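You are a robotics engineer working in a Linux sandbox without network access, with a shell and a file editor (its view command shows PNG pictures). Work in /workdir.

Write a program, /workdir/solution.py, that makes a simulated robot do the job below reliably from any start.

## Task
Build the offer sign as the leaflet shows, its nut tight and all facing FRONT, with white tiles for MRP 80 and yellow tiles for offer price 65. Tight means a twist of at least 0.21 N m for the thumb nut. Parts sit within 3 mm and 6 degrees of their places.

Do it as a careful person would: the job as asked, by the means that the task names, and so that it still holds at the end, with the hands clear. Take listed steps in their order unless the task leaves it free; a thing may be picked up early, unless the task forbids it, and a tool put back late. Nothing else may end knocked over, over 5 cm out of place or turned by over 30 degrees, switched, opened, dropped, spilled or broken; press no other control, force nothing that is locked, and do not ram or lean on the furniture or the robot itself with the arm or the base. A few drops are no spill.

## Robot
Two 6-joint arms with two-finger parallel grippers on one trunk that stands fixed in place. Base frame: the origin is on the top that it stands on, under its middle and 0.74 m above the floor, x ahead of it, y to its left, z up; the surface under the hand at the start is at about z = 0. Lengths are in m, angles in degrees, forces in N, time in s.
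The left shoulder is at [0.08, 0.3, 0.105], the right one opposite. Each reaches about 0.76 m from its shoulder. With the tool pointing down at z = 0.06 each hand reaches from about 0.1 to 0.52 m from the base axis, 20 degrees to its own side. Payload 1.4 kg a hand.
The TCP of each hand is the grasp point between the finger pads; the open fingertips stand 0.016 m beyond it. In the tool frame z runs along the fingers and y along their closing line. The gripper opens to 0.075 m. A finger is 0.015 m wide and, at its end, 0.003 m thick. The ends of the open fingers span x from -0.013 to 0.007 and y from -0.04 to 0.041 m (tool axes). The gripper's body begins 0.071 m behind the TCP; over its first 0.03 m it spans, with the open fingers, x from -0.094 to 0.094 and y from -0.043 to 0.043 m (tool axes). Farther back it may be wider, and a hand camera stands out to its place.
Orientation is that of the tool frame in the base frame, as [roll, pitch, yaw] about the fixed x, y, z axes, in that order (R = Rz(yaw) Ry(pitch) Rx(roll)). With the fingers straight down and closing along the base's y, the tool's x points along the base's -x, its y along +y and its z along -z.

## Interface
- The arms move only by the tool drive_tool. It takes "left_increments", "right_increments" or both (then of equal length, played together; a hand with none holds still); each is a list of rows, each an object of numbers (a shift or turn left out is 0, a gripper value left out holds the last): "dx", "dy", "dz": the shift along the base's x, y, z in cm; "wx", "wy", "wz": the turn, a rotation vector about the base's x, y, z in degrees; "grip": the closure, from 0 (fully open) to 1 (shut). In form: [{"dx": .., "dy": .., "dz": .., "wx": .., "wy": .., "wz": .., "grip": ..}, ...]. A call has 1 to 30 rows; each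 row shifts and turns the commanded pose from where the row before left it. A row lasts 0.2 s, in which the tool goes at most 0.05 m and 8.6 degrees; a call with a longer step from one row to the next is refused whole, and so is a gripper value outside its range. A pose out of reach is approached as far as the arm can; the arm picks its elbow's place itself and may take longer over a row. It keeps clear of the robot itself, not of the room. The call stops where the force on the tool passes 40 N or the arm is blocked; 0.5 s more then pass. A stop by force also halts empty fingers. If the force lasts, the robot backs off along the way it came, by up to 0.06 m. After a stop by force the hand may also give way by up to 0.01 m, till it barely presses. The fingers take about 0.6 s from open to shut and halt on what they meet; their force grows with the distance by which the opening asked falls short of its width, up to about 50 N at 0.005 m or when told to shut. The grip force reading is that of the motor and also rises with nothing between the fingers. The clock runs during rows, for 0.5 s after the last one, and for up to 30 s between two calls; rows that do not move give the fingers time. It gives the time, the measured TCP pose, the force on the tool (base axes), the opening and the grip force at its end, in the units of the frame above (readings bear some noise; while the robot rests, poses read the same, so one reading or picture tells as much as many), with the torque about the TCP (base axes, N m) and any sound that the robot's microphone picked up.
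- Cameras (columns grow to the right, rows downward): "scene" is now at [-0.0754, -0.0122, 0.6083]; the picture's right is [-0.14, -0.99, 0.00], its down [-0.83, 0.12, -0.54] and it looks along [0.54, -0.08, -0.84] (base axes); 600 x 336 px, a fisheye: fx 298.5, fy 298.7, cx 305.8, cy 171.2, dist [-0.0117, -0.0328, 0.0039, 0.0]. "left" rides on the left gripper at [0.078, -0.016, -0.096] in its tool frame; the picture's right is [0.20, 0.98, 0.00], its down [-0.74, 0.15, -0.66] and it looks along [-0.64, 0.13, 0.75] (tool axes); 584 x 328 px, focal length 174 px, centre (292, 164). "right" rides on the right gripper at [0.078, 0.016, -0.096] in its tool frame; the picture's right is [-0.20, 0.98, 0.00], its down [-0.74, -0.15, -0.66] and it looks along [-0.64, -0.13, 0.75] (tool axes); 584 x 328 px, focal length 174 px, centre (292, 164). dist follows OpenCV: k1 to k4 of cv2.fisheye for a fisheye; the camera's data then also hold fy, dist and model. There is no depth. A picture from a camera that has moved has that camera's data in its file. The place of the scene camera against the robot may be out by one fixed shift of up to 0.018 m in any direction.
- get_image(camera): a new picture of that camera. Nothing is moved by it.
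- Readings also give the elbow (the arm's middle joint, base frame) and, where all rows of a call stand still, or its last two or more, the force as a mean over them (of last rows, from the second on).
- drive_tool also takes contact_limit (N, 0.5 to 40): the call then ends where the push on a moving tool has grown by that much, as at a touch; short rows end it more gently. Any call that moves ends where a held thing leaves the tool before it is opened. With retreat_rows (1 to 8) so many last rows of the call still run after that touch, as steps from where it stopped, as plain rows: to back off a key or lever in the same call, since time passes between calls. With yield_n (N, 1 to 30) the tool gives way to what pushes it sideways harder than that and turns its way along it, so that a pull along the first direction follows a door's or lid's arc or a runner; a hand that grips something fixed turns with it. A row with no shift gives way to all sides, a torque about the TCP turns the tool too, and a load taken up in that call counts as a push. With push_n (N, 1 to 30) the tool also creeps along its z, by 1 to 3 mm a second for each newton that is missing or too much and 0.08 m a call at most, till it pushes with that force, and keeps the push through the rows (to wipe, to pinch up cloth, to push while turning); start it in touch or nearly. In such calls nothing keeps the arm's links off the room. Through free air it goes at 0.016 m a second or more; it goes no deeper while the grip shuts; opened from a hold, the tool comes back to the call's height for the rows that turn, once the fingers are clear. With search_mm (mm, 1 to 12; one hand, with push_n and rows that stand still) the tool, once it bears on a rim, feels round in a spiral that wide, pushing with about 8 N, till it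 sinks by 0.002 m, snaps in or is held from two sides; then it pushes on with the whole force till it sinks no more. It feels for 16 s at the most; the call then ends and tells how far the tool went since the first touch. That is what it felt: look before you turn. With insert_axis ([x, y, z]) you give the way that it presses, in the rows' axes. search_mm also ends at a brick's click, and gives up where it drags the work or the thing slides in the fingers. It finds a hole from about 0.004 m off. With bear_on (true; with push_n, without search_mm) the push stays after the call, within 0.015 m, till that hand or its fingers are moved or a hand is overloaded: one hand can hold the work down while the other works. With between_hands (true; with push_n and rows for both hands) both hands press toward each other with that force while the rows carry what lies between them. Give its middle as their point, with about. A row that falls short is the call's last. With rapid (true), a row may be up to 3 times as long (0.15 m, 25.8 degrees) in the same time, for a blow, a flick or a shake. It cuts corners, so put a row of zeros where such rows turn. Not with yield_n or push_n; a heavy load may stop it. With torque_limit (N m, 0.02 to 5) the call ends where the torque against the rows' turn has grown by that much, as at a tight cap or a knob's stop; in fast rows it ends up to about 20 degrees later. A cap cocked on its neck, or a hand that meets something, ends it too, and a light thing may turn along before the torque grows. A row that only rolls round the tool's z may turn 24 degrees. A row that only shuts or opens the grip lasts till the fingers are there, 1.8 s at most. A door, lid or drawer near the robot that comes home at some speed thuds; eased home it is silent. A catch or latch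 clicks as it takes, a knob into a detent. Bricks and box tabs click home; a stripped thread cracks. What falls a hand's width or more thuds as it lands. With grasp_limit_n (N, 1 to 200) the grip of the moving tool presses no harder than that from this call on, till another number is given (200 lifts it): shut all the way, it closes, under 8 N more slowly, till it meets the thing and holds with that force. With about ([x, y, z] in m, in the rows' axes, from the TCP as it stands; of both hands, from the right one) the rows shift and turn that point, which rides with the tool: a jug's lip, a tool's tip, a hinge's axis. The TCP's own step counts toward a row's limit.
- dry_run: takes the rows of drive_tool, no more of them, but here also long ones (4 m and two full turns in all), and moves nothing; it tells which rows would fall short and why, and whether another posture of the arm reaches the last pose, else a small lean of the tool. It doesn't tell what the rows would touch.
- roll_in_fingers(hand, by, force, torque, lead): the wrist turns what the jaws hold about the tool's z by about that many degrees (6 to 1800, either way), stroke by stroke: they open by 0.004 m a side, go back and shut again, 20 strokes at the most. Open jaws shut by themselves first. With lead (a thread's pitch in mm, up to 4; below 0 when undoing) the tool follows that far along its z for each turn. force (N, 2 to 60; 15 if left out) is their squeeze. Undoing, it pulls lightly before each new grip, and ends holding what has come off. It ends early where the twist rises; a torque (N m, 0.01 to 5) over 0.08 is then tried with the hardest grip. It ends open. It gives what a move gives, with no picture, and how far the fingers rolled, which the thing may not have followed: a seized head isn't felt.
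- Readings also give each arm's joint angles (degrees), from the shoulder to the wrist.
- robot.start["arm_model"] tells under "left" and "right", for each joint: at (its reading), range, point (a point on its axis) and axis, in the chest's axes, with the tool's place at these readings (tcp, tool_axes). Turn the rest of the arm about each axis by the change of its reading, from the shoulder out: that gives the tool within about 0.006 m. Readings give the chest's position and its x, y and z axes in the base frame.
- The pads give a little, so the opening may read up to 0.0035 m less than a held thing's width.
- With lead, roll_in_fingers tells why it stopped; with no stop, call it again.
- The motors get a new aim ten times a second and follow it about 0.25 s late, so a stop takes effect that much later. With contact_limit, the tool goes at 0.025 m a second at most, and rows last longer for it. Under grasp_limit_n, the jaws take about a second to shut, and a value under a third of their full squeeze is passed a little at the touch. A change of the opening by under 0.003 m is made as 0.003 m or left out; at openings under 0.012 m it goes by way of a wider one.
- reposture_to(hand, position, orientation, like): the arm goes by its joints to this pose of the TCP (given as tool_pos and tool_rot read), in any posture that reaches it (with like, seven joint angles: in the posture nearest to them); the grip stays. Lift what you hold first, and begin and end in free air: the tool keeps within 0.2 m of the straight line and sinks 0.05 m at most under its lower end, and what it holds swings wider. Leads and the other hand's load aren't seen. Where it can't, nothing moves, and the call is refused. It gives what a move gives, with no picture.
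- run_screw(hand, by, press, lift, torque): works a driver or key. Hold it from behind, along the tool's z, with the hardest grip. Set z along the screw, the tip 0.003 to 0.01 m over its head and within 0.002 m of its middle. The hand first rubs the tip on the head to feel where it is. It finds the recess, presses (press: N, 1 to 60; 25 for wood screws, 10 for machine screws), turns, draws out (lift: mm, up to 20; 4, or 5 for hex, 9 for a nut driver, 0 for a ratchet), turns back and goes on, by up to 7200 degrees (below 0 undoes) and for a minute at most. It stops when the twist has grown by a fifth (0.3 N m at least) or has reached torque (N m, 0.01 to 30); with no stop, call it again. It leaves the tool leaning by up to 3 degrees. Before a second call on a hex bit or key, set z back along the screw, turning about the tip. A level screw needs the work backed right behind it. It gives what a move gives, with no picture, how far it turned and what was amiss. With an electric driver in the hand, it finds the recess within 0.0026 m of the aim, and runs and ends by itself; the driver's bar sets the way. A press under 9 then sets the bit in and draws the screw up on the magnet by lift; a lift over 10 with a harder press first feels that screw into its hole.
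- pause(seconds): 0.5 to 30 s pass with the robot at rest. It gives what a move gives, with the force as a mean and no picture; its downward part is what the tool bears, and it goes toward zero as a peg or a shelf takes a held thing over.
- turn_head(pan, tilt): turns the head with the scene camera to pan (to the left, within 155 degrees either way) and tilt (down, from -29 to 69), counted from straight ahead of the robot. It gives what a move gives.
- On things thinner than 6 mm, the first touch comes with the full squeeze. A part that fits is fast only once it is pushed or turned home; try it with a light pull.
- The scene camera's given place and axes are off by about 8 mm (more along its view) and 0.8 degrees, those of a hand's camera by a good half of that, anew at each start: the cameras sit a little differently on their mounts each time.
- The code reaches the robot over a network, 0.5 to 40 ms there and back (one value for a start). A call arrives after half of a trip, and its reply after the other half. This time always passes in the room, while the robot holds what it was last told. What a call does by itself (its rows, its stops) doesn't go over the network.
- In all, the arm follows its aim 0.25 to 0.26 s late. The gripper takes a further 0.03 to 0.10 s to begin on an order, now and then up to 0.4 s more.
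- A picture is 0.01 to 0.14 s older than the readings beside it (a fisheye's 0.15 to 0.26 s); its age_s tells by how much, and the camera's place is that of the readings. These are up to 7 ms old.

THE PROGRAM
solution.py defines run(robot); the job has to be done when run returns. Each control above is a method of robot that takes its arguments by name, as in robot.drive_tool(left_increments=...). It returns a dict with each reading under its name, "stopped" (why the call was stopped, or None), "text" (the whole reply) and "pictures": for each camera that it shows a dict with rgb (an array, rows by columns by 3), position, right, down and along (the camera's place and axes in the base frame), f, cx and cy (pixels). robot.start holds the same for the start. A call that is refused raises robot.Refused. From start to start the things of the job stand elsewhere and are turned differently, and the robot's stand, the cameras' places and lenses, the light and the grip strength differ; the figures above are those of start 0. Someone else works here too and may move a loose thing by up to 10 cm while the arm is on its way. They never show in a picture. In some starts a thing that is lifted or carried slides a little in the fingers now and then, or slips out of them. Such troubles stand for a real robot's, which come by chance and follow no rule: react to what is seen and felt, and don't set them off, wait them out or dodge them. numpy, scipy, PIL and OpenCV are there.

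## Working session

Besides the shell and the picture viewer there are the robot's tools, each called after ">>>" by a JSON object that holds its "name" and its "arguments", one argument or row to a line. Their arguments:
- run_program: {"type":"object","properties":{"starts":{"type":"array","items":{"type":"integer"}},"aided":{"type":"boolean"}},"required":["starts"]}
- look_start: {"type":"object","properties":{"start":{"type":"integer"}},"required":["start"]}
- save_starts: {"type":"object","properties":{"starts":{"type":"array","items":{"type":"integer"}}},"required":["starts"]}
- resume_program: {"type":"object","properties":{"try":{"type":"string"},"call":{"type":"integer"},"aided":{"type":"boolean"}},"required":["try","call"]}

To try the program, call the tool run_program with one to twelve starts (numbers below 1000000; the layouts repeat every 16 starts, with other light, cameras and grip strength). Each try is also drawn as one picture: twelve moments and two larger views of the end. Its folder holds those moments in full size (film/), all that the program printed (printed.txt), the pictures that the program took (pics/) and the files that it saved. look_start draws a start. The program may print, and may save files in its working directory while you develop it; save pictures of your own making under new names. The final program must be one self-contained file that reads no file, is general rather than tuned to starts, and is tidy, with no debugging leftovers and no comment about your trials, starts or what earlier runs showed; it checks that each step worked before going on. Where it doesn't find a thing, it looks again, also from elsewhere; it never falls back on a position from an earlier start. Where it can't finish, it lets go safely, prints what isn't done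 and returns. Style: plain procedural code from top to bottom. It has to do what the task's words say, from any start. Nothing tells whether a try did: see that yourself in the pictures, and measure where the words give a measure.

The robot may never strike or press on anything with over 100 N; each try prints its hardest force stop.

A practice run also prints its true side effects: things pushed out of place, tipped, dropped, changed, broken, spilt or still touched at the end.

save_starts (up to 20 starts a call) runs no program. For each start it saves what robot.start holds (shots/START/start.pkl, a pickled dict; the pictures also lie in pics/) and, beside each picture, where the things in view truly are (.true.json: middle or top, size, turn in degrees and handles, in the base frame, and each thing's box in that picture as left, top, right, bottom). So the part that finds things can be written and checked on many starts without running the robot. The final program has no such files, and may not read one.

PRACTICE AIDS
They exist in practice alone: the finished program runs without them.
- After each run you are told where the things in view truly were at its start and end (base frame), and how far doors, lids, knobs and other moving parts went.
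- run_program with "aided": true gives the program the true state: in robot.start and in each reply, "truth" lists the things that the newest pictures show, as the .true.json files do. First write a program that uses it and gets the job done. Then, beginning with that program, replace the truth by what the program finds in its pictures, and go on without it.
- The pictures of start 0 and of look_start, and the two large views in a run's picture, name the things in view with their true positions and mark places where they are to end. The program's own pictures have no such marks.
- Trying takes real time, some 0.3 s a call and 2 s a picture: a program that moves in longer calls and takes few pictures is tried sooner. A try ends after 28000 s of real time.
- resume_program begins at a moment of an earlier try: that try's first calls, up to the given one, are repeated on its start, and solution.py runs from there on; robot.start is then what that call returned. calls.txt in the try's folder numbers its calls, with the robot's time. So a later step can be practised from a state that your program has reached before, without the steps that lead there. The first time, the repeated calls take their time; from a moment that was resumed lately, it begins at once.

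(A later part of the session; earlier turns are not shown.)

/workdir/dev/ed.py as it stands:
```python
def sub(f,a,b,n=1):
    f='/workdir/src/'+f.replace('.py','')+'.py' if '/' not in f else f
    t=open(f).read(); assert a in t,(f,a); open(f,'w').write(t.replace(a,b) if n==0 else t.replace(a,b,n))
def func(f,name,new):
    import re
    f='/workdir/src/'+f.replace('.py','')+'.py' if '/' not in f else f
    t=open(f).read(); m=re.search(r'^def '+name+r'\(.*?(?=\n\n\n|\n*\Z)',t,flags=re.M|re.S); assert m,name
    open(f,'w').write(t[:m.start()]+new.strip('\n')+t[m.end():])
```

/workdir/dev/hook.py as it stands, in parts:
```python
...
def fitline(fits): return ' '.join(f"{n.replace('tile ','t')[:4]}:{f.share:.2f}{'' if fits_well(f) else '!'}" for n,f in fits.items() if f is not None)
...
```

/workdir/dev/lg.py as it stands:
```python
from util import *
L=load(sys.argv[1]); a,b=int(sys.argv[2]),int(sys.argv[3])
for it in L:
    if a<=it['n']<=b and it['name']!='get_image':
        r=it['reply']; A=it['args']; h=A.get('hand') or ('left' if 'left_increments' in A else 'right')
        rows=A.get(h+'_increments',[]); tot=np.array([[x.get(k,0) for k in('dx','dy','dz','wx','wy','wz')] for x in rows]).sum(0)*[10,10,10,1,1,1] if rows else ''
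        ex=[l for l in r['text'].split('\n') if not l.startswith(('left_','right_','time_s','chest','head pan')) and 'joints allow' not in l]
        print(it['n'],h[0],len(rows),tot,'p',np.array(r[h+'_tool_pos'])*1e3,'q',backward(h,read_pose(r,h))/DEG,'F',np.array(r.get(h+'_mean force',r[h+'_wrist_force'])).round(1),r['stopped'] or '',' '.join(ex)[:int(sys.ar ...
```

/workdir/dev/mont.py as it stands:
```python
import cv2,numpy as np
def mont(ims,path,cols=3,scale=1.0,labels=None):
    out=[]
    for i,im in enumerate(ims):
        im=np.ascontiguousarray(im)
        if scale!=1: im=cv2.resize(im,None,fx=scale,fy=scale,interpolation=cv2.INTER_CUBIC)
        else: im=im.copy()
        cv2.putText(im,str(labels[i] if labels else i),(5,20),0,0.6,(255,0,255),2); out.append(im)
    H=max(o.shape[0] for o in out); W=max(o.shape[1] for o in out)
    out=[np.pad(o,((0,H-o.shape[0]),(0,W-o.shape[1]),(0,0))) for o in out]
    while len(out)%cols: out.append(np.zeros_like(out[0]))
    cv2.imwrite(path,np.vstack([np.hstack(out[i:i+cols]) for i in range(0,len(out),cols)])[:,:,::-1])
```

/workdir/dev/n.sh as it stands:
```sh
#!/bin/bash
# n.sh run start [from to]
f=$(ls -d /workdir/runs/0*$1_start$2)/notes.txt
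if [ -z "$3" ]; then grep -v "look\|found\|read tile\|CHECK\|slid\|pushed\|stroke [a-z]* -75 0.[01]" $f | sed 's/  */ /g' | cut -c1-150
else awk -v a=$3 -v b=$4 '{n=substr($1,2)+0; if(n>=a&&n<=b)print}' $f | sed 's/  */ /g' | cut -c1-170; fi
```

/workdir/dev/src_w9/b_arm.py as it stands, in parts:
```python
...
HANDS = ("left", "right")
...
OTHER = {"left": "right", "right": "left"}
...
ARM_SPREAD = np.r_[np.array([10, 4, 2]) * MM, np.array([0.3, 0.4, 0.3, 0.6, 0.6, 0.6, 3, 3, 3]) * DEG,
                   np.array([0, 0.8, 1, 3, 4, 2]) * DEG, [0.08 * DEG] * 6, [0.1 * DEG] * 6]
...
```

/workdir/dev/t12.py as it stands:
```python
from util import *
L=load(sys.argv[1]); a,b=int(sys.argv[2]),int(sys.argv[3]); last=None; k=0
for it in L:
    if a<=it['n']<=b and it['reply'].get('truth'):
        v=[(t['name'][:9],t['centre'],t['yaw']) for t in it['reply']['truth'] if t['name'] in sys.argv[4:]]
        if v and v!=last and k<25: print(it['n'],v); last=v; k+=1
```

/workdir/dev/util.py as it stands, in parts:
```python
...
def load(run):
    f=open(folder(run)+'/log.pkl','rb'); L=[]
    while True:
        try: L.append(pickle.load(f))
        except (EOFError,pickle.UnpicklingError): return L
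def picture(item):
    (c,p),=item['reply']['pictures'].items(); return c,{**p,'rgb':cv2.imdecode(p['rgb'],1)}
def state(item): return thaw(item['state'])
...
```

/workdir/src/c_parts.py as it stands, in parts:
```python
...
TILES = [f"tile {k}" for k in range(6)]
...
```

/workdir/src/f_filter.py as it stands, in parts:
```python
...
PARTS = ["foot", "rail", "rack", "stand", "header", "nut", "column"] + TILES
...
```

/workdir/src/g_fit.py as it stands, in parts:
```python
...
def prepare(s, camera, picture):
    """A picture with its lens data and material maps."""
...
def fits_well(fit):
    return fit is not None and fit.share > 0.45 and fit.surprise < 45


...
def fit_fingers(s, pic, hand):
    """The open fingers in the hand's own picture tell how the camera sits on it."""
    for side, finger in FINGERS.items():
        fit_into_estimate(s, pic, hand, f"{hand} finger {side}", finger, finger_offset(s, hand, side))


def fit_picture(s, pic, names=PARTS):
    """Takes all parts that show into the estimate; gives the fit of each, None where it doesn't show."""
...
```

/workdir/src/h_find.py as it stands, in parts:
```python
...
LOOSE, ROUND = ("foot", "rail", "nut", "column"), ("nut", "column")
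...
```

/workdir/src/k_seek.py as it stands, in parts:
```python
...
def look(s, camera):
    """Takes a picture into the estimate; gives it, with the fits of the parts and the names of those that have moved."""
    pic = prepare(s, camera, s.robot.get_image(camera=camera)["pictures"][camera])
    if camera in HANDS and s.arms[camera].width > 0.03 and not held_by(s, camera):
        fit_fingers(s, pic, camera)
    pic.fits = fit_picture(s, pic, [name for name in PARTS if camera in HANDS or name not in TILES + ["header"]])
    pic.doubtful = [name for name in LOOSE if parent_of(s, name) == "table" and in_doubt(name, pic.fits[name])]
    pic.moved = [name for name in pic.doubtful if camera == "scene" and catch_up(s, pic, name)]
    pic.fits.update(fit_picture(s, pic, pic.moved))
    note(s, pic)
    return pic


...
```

View /workdir/v/a.png

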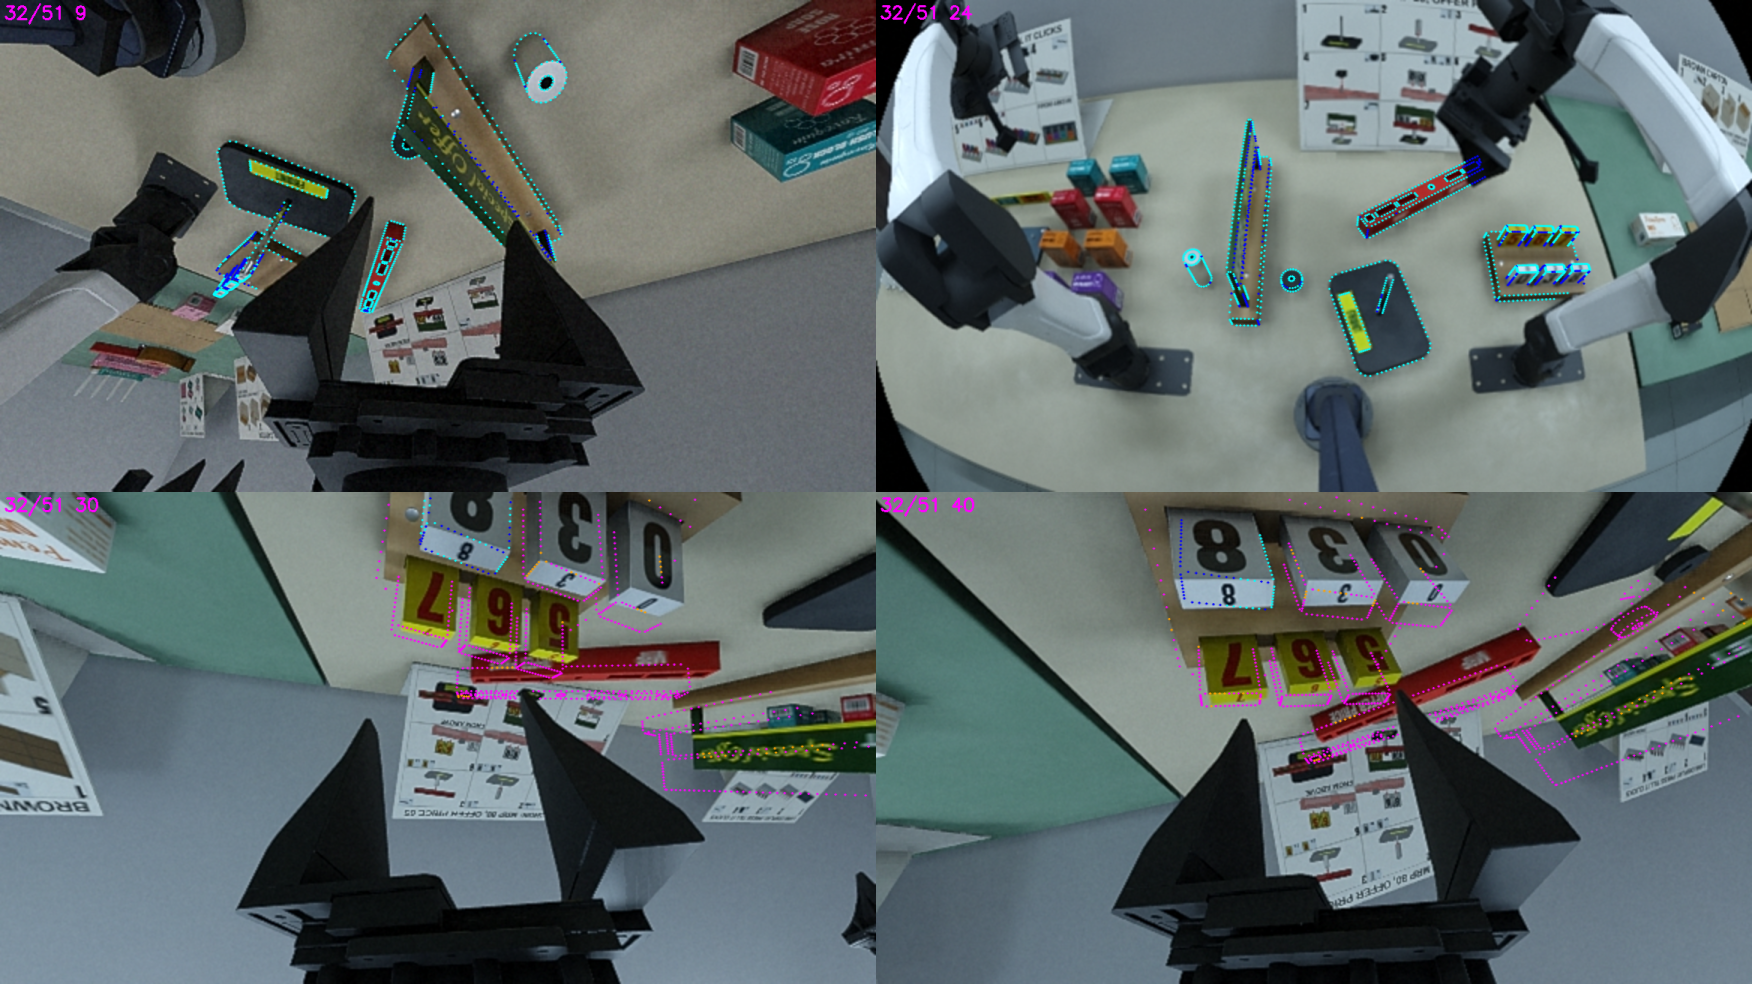

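```bash
cd /workdir/dev; python - <<'E'
from ed import *
t=open('/workdir/src/g_fit.py').read()
t+='''

def fit_together(s, pic, hand):
    """Fits the parts to a hand's picture so that most of them agree.

    A part that has been moved draws the camera after it if it is fitted first. So where several don't fit, other
    parts are tried first, and at last the arm's errors are sought anew.
    """
    def take(cov, errors, poses):
        s.cov, s.arms[hand].errors, s.arms[OTHER[hand]].errors = cov.copy(), *errors
        for thing, pose in zip(s.things.values(), poses):
            thing.pose = pose

    def estimate():
        return s.cov.copy(), (s.arms[hand].errors, s.arms[OTHER[hand]].errors), [thing.pose for thing in s.things.values()]

    start, trials, at = estimate(), [], s.arms[hand].at
    for first, anew in ((0, 0), (1, 0), (2, 0), (0, 1), (2, 1)):
        take(*start)
        s.cov[at, at] += anew * np.diag(ARM_SPREAD ** 2)
        fits = fit_picture(s, pic, PARTS[first:] + PARTS[:first])
        weights = {name: 0.3 if name in TILES else 1 for name in fits if fits[name] is not None}
        amiss = sum(weights[name] for name in weights if fits[name].share < 0.3)
        trials.append((sum(weights[name] for name in weights if fits_well(fits[name])) - amiss - 2.5 * anew - 0.4 * first,
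                       fits, estimate()))
        if amiss < 1.8:
            break
    _, fits, best = max(trials, key=lambda trial: trial[0])
    take(*best)
    return fits
'''
open('/workdir/src/g_fit.py','w').write(t)
sub('k_seek','''    pic.fits = fit_picture(s, pic, [name for name in PARTS if camera in HANDS or name not in TILES + ["header"]])
''','''    pic.fits = fit_together(s, pic, camera) if camera in HANDS else fit_picture(s, pic, ("rack", "stand") + LOOSE)
''')
E
cat > t20.py <<'E'
from util import *
import util
util.note=lambda *a:None
L={it['n']:it for it in load(sys.argv[1])}
for n in map(int,sys.argv[2].split(',')):
    s=state(L[n]); c,p=picture(L[n]); pic=prepare(s,c,p); fit_fingers(s,pic,c); t0=time.time()
    print(n,fitline(fit_together(s,pic,c)),round(time.time()-t0,1))
E
python t20.py 32/51 19,23,30,35,40,45; ./n.sh 32 50 | grep -A3 "PICK column" | head -8; grep -n "slipped" -B1 ../runs/032_start50/notes.txt | head -3; python lg.py 32/37 1 900 260 | grep -i "stopped\|40 N" | cut -c1-300 | head -3
```

```text
19 rail:0.99 rack:0.71 stan:0.89 head:0.89 nut:1.00 t3:0.90 foot:0.03! 0.6
23 foot:0.68 rail:1.00 stan:0.95 head:0.94 nut:0.91 1.3
30 rail:0.88 rack:0.72 stan:0.99 head:0.97 t0:0.83 t1:0.72 t2:1.00 t3:0.96 t4:0.94 t5:0.98 2.0
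35 rack:0.55 t1:0.89 t2:0.64 t4:0.86 t5:0.94 1.4
40 foot:1.00 rail:0.91 rack:0.78 stan:0.88 head:0.99 nut:0.92 t0:0.84 t1:0.96 t2:0.96 t3:0.94 t4:0.94 t5:0.89 2.3
45 rack:0.78 t0:0.61 t1:0.91 t2:1.00 t3:0.91 t4:0.93 t5:0.98 rail:0.98 2.2
#165 202s PICK column right 1 [ 0. 0. 58. 20.6 -30.8 65.3]
#176 211s lifted right F=[-0.4 -0.4 -5.6] T=[0.06, -0.05, -0.04] w=24.9
#178 213s SETBACK the column slipped out
#182 218s PICK column right 1 [ 0. 0. 58. 20.6 -30.8 65.3]
#189 224s SETBACK the column doesn't show where it was
#192 228s PICK column right 1 [ 0. 0. 58. 20.6 -30.8 65.3]
#199 236s SETBACK the column doesn't show where it was
#202 243s PICK column right 1 [ 0. 0. 58. 20.6 -30.8 65.3]
114-#176 211s lifted right F=[-0.4 -0.4 -5.6] T=[0.06, -0.05, -0.04] w=24.9
115:#178 213s SETBACK the column slipped out
166 l 9 [-23.64  -0.96   5.51  -0.53  -1.22   5.41] p [391.7  27.3  18.2] q [-38.81  52.21  53.77  75.78   0.7   -3.31] F [-3.4  1.4 -0.6] stopped in row 3 (left hand): the force on the tool passed its limit at 40 N (the readings are from after the stop); the commanded pose is now the measured one s
167 l 4 [ 0.13  1.92 -4.67  0.46  0.51  0.3 ] p [391.9  27.8  18.1] q [-38.75  52.3   53.65  75.91   0.71  -3.25] F [-3.   3.6 -0.2]  stops so far: 1, the hardest at 40 N
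168 l 3 [ 9.43  5.6   0.78  0.5   0.75 -0.09] p [399.7  32.5  18.1] q [-37.65  54.76  49.31  78.7    0.82  -2.45] F [-11.4   8.1  -2.9]  stops so far: 1, the hardest at 40 NTraceback (most recent call last):
  File "/workdir/dev/lg.py", line 8, in <module>
    print(it['n'],h[0],len(rows),tot,'p',np.array(r[h+'_tool_pos'])*1e3,'q',backward(h,read_pose(r,h))/DEG,'F',np.array(r.get(h+'_mean force',r[h+'_wrist_force'])).round(1),r['stopped'] or '',' '.join(ex)[:int(sys.argv[4]) if len(sys.argv)>4 else 150])
    ~~~~~^^^^^^^^^^^^^^^^^^^^^^^^^^^^^^^^^^^^^^^^^^^^^^^^^^^^^^^^^^^^^^^^^^^^^^^^^^^^^^^^^^^^^^^^^^^^^^^^^^^^^^^^^^^^^^^^^^^^^^^^^^^^^^^^^^^^^^^^^^^^^^^^^^^^^^^^^^^^^^^^^^^^^^^^^^^^^^^^^^^^^^^^^^^^^^^^^^^^^^^^^^^^^^^^^^^^^^^^^^^^^^^^^^^^^^^^^^^^^^^^^^^
BrokenPipeError: [Errno 32] Broken pipe
```

```bash
cd /workdir/dev; python lg.py 32/37 153 170 60 | cut -c1-170; python lg.py 32/37 186 200 10 | cut -c1-150; sed -n '/^def push_foot/,/^def place_foot/p' ../src/m_site.py
```

```text
153 l 1 [0 0 0 0 0 0] p [334.4 459.6 300.8] q [ 30.24 -11.26  81.75  64.71   0.05  -0.25] F [0.9 0.8 2.1]  
154 l 0  p [334.3 459.7 300.7] q [ 30.28 -11.28  81.79  64.69   0.07  -0.23] F [-0.2 -0.2  0.4]  
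155 l 19 [  58.03 -433.32 -232.06    5.38   41.38  -67.31] p [389.6  25.7  74.4] q [-39.18  50.89  43.05  86.22   0.71  -3.08] F [-10.1   8.1  -4.3]  
157 l 8 [  3.67   3.99 -45.9    0.65   0.86  -0.27] p [395.1  24.7  35.5] q [-38.89  52.41  49.31  79.16   0.55  -2.99] F [ 0.  -1.1  2.7]  
159 l 4 [ 1.74 -1.28 -1.51 -0.98 -1.23 -0.11] p [396.2  24.9  22.3] q [-38.75  52.46  52.19  76.12   0.64  -2.95] F [ 4.8 -4.8  2.3]  
160 l 3 [-8.96  1.96 -5.72  0.96  3.    0.66] p [391.8  27.5  21.8] q [-38.78  52.44  52.57  76.95   0.8   -2.98] F [-2.5  0.6  0.6]  
161 l 3 [12.84 -8.65  5.43 -1.88 -3.19 -0.02] p [398.6  22.2  27.1] q [-38.75  52.66  50.6   76.79   0.8   -3.05] F [-10.3   7.3  -1.9]  
162 l 3 [-8.38  6.82 -6.12  1.68  2.11  0.1 ] p [397.6  23.2  26.3] q [-38.73  52.61  50.94  76.81   0.82  -3.03] F [-0.8 -0.3  2.1]  
163 l 3 [ 1.6  -1.08 -2.11 -0.34 -0.4   0.  ] p [397.   23.8  25.2] q [-38.72  52.6   51.23  76.72   0.83  -3.02] F [ 0.1 -1.4  2.9]  
164 l 3 [-3.61  2.98 -0.02  0.68  0.88  0.  ] p [394.7  25.7  23.3] q [-38.73  52.59  51.81  76.86   0.77  -3.03] F [ 0.6 -1.5  2.2]  
165 l 3 [ 2.41 -1.85 -1.31 -0.41 -0.62 -0.  ] p [394.6  26.1  22.6] q [-38.7   52.63  51.93  76.81   0.77  -3.  ] F [-1.8  0.9  1.8]  
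166 l 9 [-23.64  -0.96   5.51  -0.53  -1.22   5.41] p [391.7  27.3  18.2] q [-38.81  52.21  53.77  75.78   0.7   -3.31] F [-3.4  1.4 -0.6] stopped in row 3 (left hand): t
167 l 4 [ 0.13  1.92 -4.67  0.46  0.51  0.3 ] p [391.9  27.8  18.1] q [-38.75  52.3   53.65  75.91   0.71  -3.25] F [-3.   3.6 -0.2]  stops so far: 1, the hardest at 40 N
168 l 3 [ 9.43  5.6   0.78  0.5   0.75 -0.09] p [399.7  32.5  18.1] q [-37.65  54.76  49.31  78.7    0.82  -2.45] F [-11.4   8.1  -2.9]  stops so far: 1, the hardest at 4
169 l 10 [-0.22  0.17 48.64 -2.42 -3.17  0.  ] p [399.   33.8  54.9] q [-37.54  51.9   45.82  83.14   0.94  -2.34] F [10.  -8.3  2. ]  stops so far: 1, the hardest at 40 
186 l 4 [-11.82  -3.09   1.13  -0.03   0.89   3.16] p [368.7  27.4  19.9] q [-39.79  44.76  66.44  69.13   0.79 -12.59] F [17.2 -2.4  3. ]  stops so f
187 l 4 [-5.48 -3.79 -1.02 -0.41 -0.44  2.64] p [335.7  29.2  19.7] q [-41.27  43.42  70.08  71.8    3.29 -16.01] F [13.4 -1.5  2.5]  stops so f
188 l 9 [ 1.3   0.27 -3.55  0.83 -5.79 10.84] p [335.   30.6  19.8] q [-41.24  37.73  78.53  64.77   0.41 -27.14] F [13.  -1.3  2.4]  stops so f
189 l 3 [-4.12 -1.29  0.93 -0.4   1.03 -0.2 ] p [334.7  30.5  19.8] q [-41.24  37.64  78.68  64.66   0.5  -27.23] F [12.7 -0.8  2.5]  stops so f
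190 l 3 [-3.02 -0.46  0.61 -0.07  0.67 -0.1 ] p [334.6  30.5  19.9] q [-41.25  37.63  78.68  64.68   0.5  -27.15] F [13.6 -1.   2.3]  stops so f
191 l 3 [-2.43 -1.03  0.44 -0.16  0.53  0.04] p [334.2  30.2  19.8] q [-41.32  37.61  78.73  64.64   0.5  -27.22] F [13.1  0.9  2.1]  stops so f
192 l 3 [-1.96 -0.38  0.43 -0.1   0.48 -0.03] p [334.2  30.2  19.8] q [-41.3   37.47  78.94  64.44   0.55 -27.2 ] F [14.9 -0.8  2.6]  stops so f
193 l 3 [-2.29 -0.55  0.78  0.02  0.6   0.01] p [334.   30.2  19.8] q [-41.34  37.57  78.79  64.62   0.5  -27.23] F [10.   3.1  0.6]  stops so f
194 l 3 [-2.01 -0.6   0.11 -0.17  0.37 -0.02] p [333.8  30.1  19.9] q [-41.32  37.49  78.9   64.54   0.59 -27.32] F [13.9  0.8  1.5]  stops so f
195 l 3 [-1.62 -0.86  0.49 -0.12  0.41 -0.05] p [333.5  30.1  19.8] q [-41.35  37.45  79.    64.49   0.59 -27.34] F [14.   0.5  2.3]  stops so f
196 l 3 [-1.1  -1.02  0.6  -0.15  0.3  -0.02] p [333.2  30.1  19.8] q [-41.36  37.49  78.95  64.58   0.64 -27.35] F [11.4  2.9  0.9]  stops so f
197 l 3 [-1.39 -0.57  0.25 -0.14  0.28  0.  ] p [333.2  30.   20. ] q [-41.37  37.49  78.9   64.63   0.64 -27.36] F [11.8  3.2  1.2]  stops so f
198 l 3 [-1.54 -0.34 -0.08 -0.07  0.33 -0.  ] p [333.  30.  20.] q [-41.36  37.54  78.84  64.73   0.69 -27.45] F [13.2  1.3  1.6]  stops so f
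199 l 7 [40.38 14.37 -8.11  2.69 -7.97  0.3 ] p [335.1  31.   19.3] q [-41.2   37.51  78.98  64.36   0.33 -27.4 ] F [1.6 3.4 0.4]  stops so f
200 l 3 [19.23  5.79  1.71 -0.75 -0.75  0.21] p [339.4  29.6  22.7] q [-40.13  38.62  76.59  65.91   2.46 -26.43] F [-9.3  5.6 -0.8]  stops so f
def push_foot(s, push):
    """Leads the shut fingers along the arc of the pushed edge, pressing harder till the foot follows."""
    hand, inward, force = push.hand, push.force / np.linalg.norm(push.force), 0.0
    note("PUSH", hand, push.hold @ DOWN, inverse(push.path[0]) @ push.path[-1])
    approach(s, "foot", hand, push.hold, push.hover, push.kind.opening)
    path = pose_of(s, "foot") @ inverse(push.path[0]) @ push.path
    tools, done = path @ shift(*(PUSH_GAP + 0.002) * inward) @ push.hold, 0
    stride = np.linalg.norm((tools[1] - tools[0])[:3, 3])
    for _ in range(25):
        k = min(done + int(0.008 / stride) + 1, len(path) - 1)
        normal = path[k, :3, :3] @ inward
        try:
            drive(s, hand, [pressing_aim(s, hand, tools[k], force * normal)], pace=0.25, rest=2)
        except Setback:
            break
        behind = (tools - pose_of(s, hand))[:, :3, 3] @ normal
        done, force = np.abs(behind).argmin(), force + min(200 * behind[k], 2.5)
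        note("pushed", hand, s, k, done, force, (tools[k] - pose_of(s, hand))[:3, 3] * 1e3)
        if behind[-1] < 0.0015 or force > 20:
            break
    ease_off(s, hand)
    enter(s, "foot", "table", path[done], spread_of(8, 8, 0.1, 0.05, 0.05, 6))
    line_to(s, hand, raised(shift(*-0.008 * normal) @ pose_of(s, hand), 0.004), pace=0.5)
    line_to(s, hand, raised(pose_of(s, hand), 0.05), pace=0.6, rest=2)
    look(s, hand)
    note("foot", "foot", s, inverse(path[-1]) @ pose_of(s, "foot"))


def turning_spot(s):
    """The spot near the site with most room all round for turning the foot."""
    spots = shift(*np.mgrid[0.2:0.36:0.02, -0.26:0.27:0.02].reshape(2, -1), 0)
    circle = apply(turn(2, np.arange(24) * 15 * DEG), [0.15, 0, 0.01])
    room = clearance(s, obstacles(s, HANDS, LOOSE), apply(spots, circle), table=False).min(-1)
    return spots[np.argmax(room - 0.03 * np.linalg.norm((spots - s.site)[:, :2, 3], axis=1))]


def clear_path(s, steps, blocking, path):
    """Sets the blocking parts aside, off this path of the foot and off its way on to the site."""
    yard = [("yard", pose, [cylinder(0.09, 0, 0.02)]) for pose in [*path, *level_path(path[-1], s.site)]]
    for k, (name, parent, seat) in enumerate(steps):
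        if name in blocking:
            later = as_built(s, s.site, steps[:k])
            set_aside(s, name, later, station(later, parent, seat), yard)
            locate(s, *LOOSE)


def place_foot(s, steps):
```

```bash
cd /workdir/runs; for f in 0[123]*/notes.txt; do grep -H "slipped out" $f | head -2; done | sed 's/notes.txt//' | cut -c1-90; ls -d 0[23]* | wc -l; cd ../dev; python lg.py 32/50 174 179 200 | cut -c1-330; python t12.py 32/50 170 200 "sign column"; python lg.py 31/6 545 549 200 | cut -c1-330; python t12.py 31/6 540 560 "price rail"; n=$(grep "slipped out" ../runs/032_start45/notes.txt | cut -d' ' -f1 | tr -d '#'); python lg.py 32/45 $((n-3)) $n 200 | cut -c1-330; python t12.py 32/45 $((n-8)) $((n+8)) "price rail"
```

```text
027_start10/:#53 93s SETBACK the right arm stopped: the column slipped out
031_start6/:#548 503s SETBACK the rail slipped out
032_start45/:#182 260s SETBACK the rail slipped out
032_start50/:#178 213s SETBACK the column slipped out
74
174 r 3 [ 2.49 -2.64  0.22 -1.45 -0.26  0.83] p [261.5   5.6  52.9] q [ 55.12   5.8  117.57  27.1   -7.32 -15.59] F [-2.  -2.8  1. ]  stops so far: 1
175 r 1 [0 0 0 0 0 0] p [261.    5.9  52.7] q [ 55.21   5.81 117.6   27.06  -7.33 -15.6 ] F [-2.2 -3.2  0.6]  stops so far: 1
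176 r 6 [ 2.63  3.78 37.64  1.93 -1.34 -0.  ] p [259.9   3.2  69.8] q [ 55.03   4.99 114.05  32.64  -7.51 -15.59] F [-0.4 -0.4 -5.6]  stops so far: 1
177 r 0  p [260.    3.   69.6] q [ 55.11   5.08 113.94  32.8   -7.27 -15.63] F [ 0.1  0.3 -0.5]  stops so far: 1
178 r 14 [-100.54 -124.88  134.76   -0.22   -1.89  -11.64] p [243.8 -13.9 185.5] q [ 55.76  -2.96  96.32  56.06  -6.67 -13.6 ] F [0.7 0.7 1.6] stopped in row 7 (right hand): the held thing left the tool; the commanded pose is now the measured one stops so far: 1 stopped in row 7 (right hand): the held thing left the tool; the co
179 r 1 [0 0 0 0 0 0] p [244.  -14.  185.5] q [ 55.71  -2.95  96.31  56.07  -6.69 -13.64] F [ 0.2 -0.2  0.3]  stops so far: 1
170 [('sign colu', [0.248, 0.017, 0.035], 75.0)]
175 [('sign colu', [0.249, 0.017, 0.035], 75.0)]
176 [('sign colu', [0.247, 0.015, 0.051], 75.0)]
178 [('sign colu', [0.188, 0.001, 0.012], 85.0)]
545 r 1 [0 0 0 0 0 0] p [385.2 -98.4  20.5] q [ 29.85  27.01  94.13  49.92 -12.97 -34.56] F [2.  1.  1.9]  stops so far: 1
546 r 7 [ 7.09  4.06 37.99  0.99 -1.73  0.  ] p [ 381.3 -100.5   35.5] q [ 29.89  26.79  90.93  55.1  -12.9  -34.46] F [-0.8 -0.2 -5. ]  stops so far: 1
547 r 0  p [ 381.2 -100.6   35. ] q [ 29.91  26.87  90.93  55.12 -12.85 -34.55] F [ 0.2  0.6 -0.9]  stops so far: 1
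548 r 19 [-211.15  163.46  131.81   -1.65   -0.75   18.11] p [316.2  -3.  103.3] q [ 47.25  26.1   76.46  67.22 -11.12 -25.54] F [ 0.1 -0.2  0.1] stopped in row 6 (right hand): the held thing left the tool; the commanded pose is now the measured one stops so far: 1 stopped in row 6 (right hand): the held thing left the tool; the
549 r 1 [0 0 0 0 0 0] p [316.2  -3.1 103.2] q [ 47.21  26.13  76.44  67.26 -11.21 -25.59] F [-0.4 -0.2 -0.6]  stops so far: 1
540 [('price rai', [0.386, -0.094, 0.017], -112.0)]
545 [('price rai', [0.387, -0.095, 0.017], -112.0)]
546 [('price rai', [0.383, -0.097, 0.031], -112.0)]
548 [('price rai', [0.355, -0.04, 0.017], -104.0)]
179 r 1 [0 0 0 0 0 0] p [ 487.6 -132.    21.9] q [ 10.18  41.9   75.43  63.09 -17.13 104.03] F [-0.7  0.2  0.3]  
180 r 6 [ 1.35  0.24 33.39  0.15 -0.88 -0.  ] p [ 483.4 -132.9   34.9] q [ 10.16  42.02  72.17  68.21 -17.15 104.05] F [-1.9  0.5 -4.7]  
181 r 0  p [ 482.9 -132.5   34.7] q [ 10.24  42.08  72.08  68.37 -17.08 104.01] F [ 0.4  0.3 -0.5]  
182 r 22 [-307.5   158.6   141.88    0.75   -2.44   41.34] p [ 475.6 -123.9  133.7] q [ 11.49  38.66  55.29  86.5  -17.13 103.94] F [-4.9 -0.6  0. ] stopped in row 7 (right hand): the held thing left the tool; the commanded pose is now the measured one stopped in row 7 (right hand): the held thing left the tool; the commanded po
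174 [('price rai', [0.485, -0.129, 0.017], -92.0)]
179 [('price rai', [0.484, -0.129, 0.017], -93.0)]
180 [('price rai', [0.48, -0.13, 0.029], -93.0)]
182 [('price rai', [0.475, -0.133, 0.017], -90.0)]
```

```bash
cd /workdir/dev; python - <<'E'
from util import *
ims=[]
for run,n0,n1 in (('32/50',179,190),('27/10',54,70)):
    L=load(run); got=set()
    for it in L:
        if it['name']=='get_image' and n0<=it['n']<=n1 and it['args']['camera'] not in got:
            c,p=picture(it); got.add(c); print(run,it['n'],c,[ (t['centre'],t['yaw'],t['size']) for t in it['reply']['truth'] if 'column' in t['name']])
            ims.append(cv2.resize(p['rgb'],(876,492),interpolation=cv2.INTER_CUBIC))
ims=(ims+[0*ims[0]]*4)[:4]
cv2.imwrite('/workdir/v/a.png',np.vstack([np.hstack(ims[:2]),np.hstack(ims[2:])])[...,::-1])
E
```

```text
32/50 182 scene [([0.188, 0.001, 0.012], 85.0, [0.026, 0.026, 0.07])]
32/50 186 right [([0.188, 0.001, 0.012], 85.0, [0.026, 0.026, 0.07])]
27/10 56 scene [([0.146, -0.284, 0.012], 85.0, [0.026, 0.026, 0.07])]
27/10 58 right [([0.146, -0.284, 0.012], 85.0, [0.026, 0.026, 0.07])]
```

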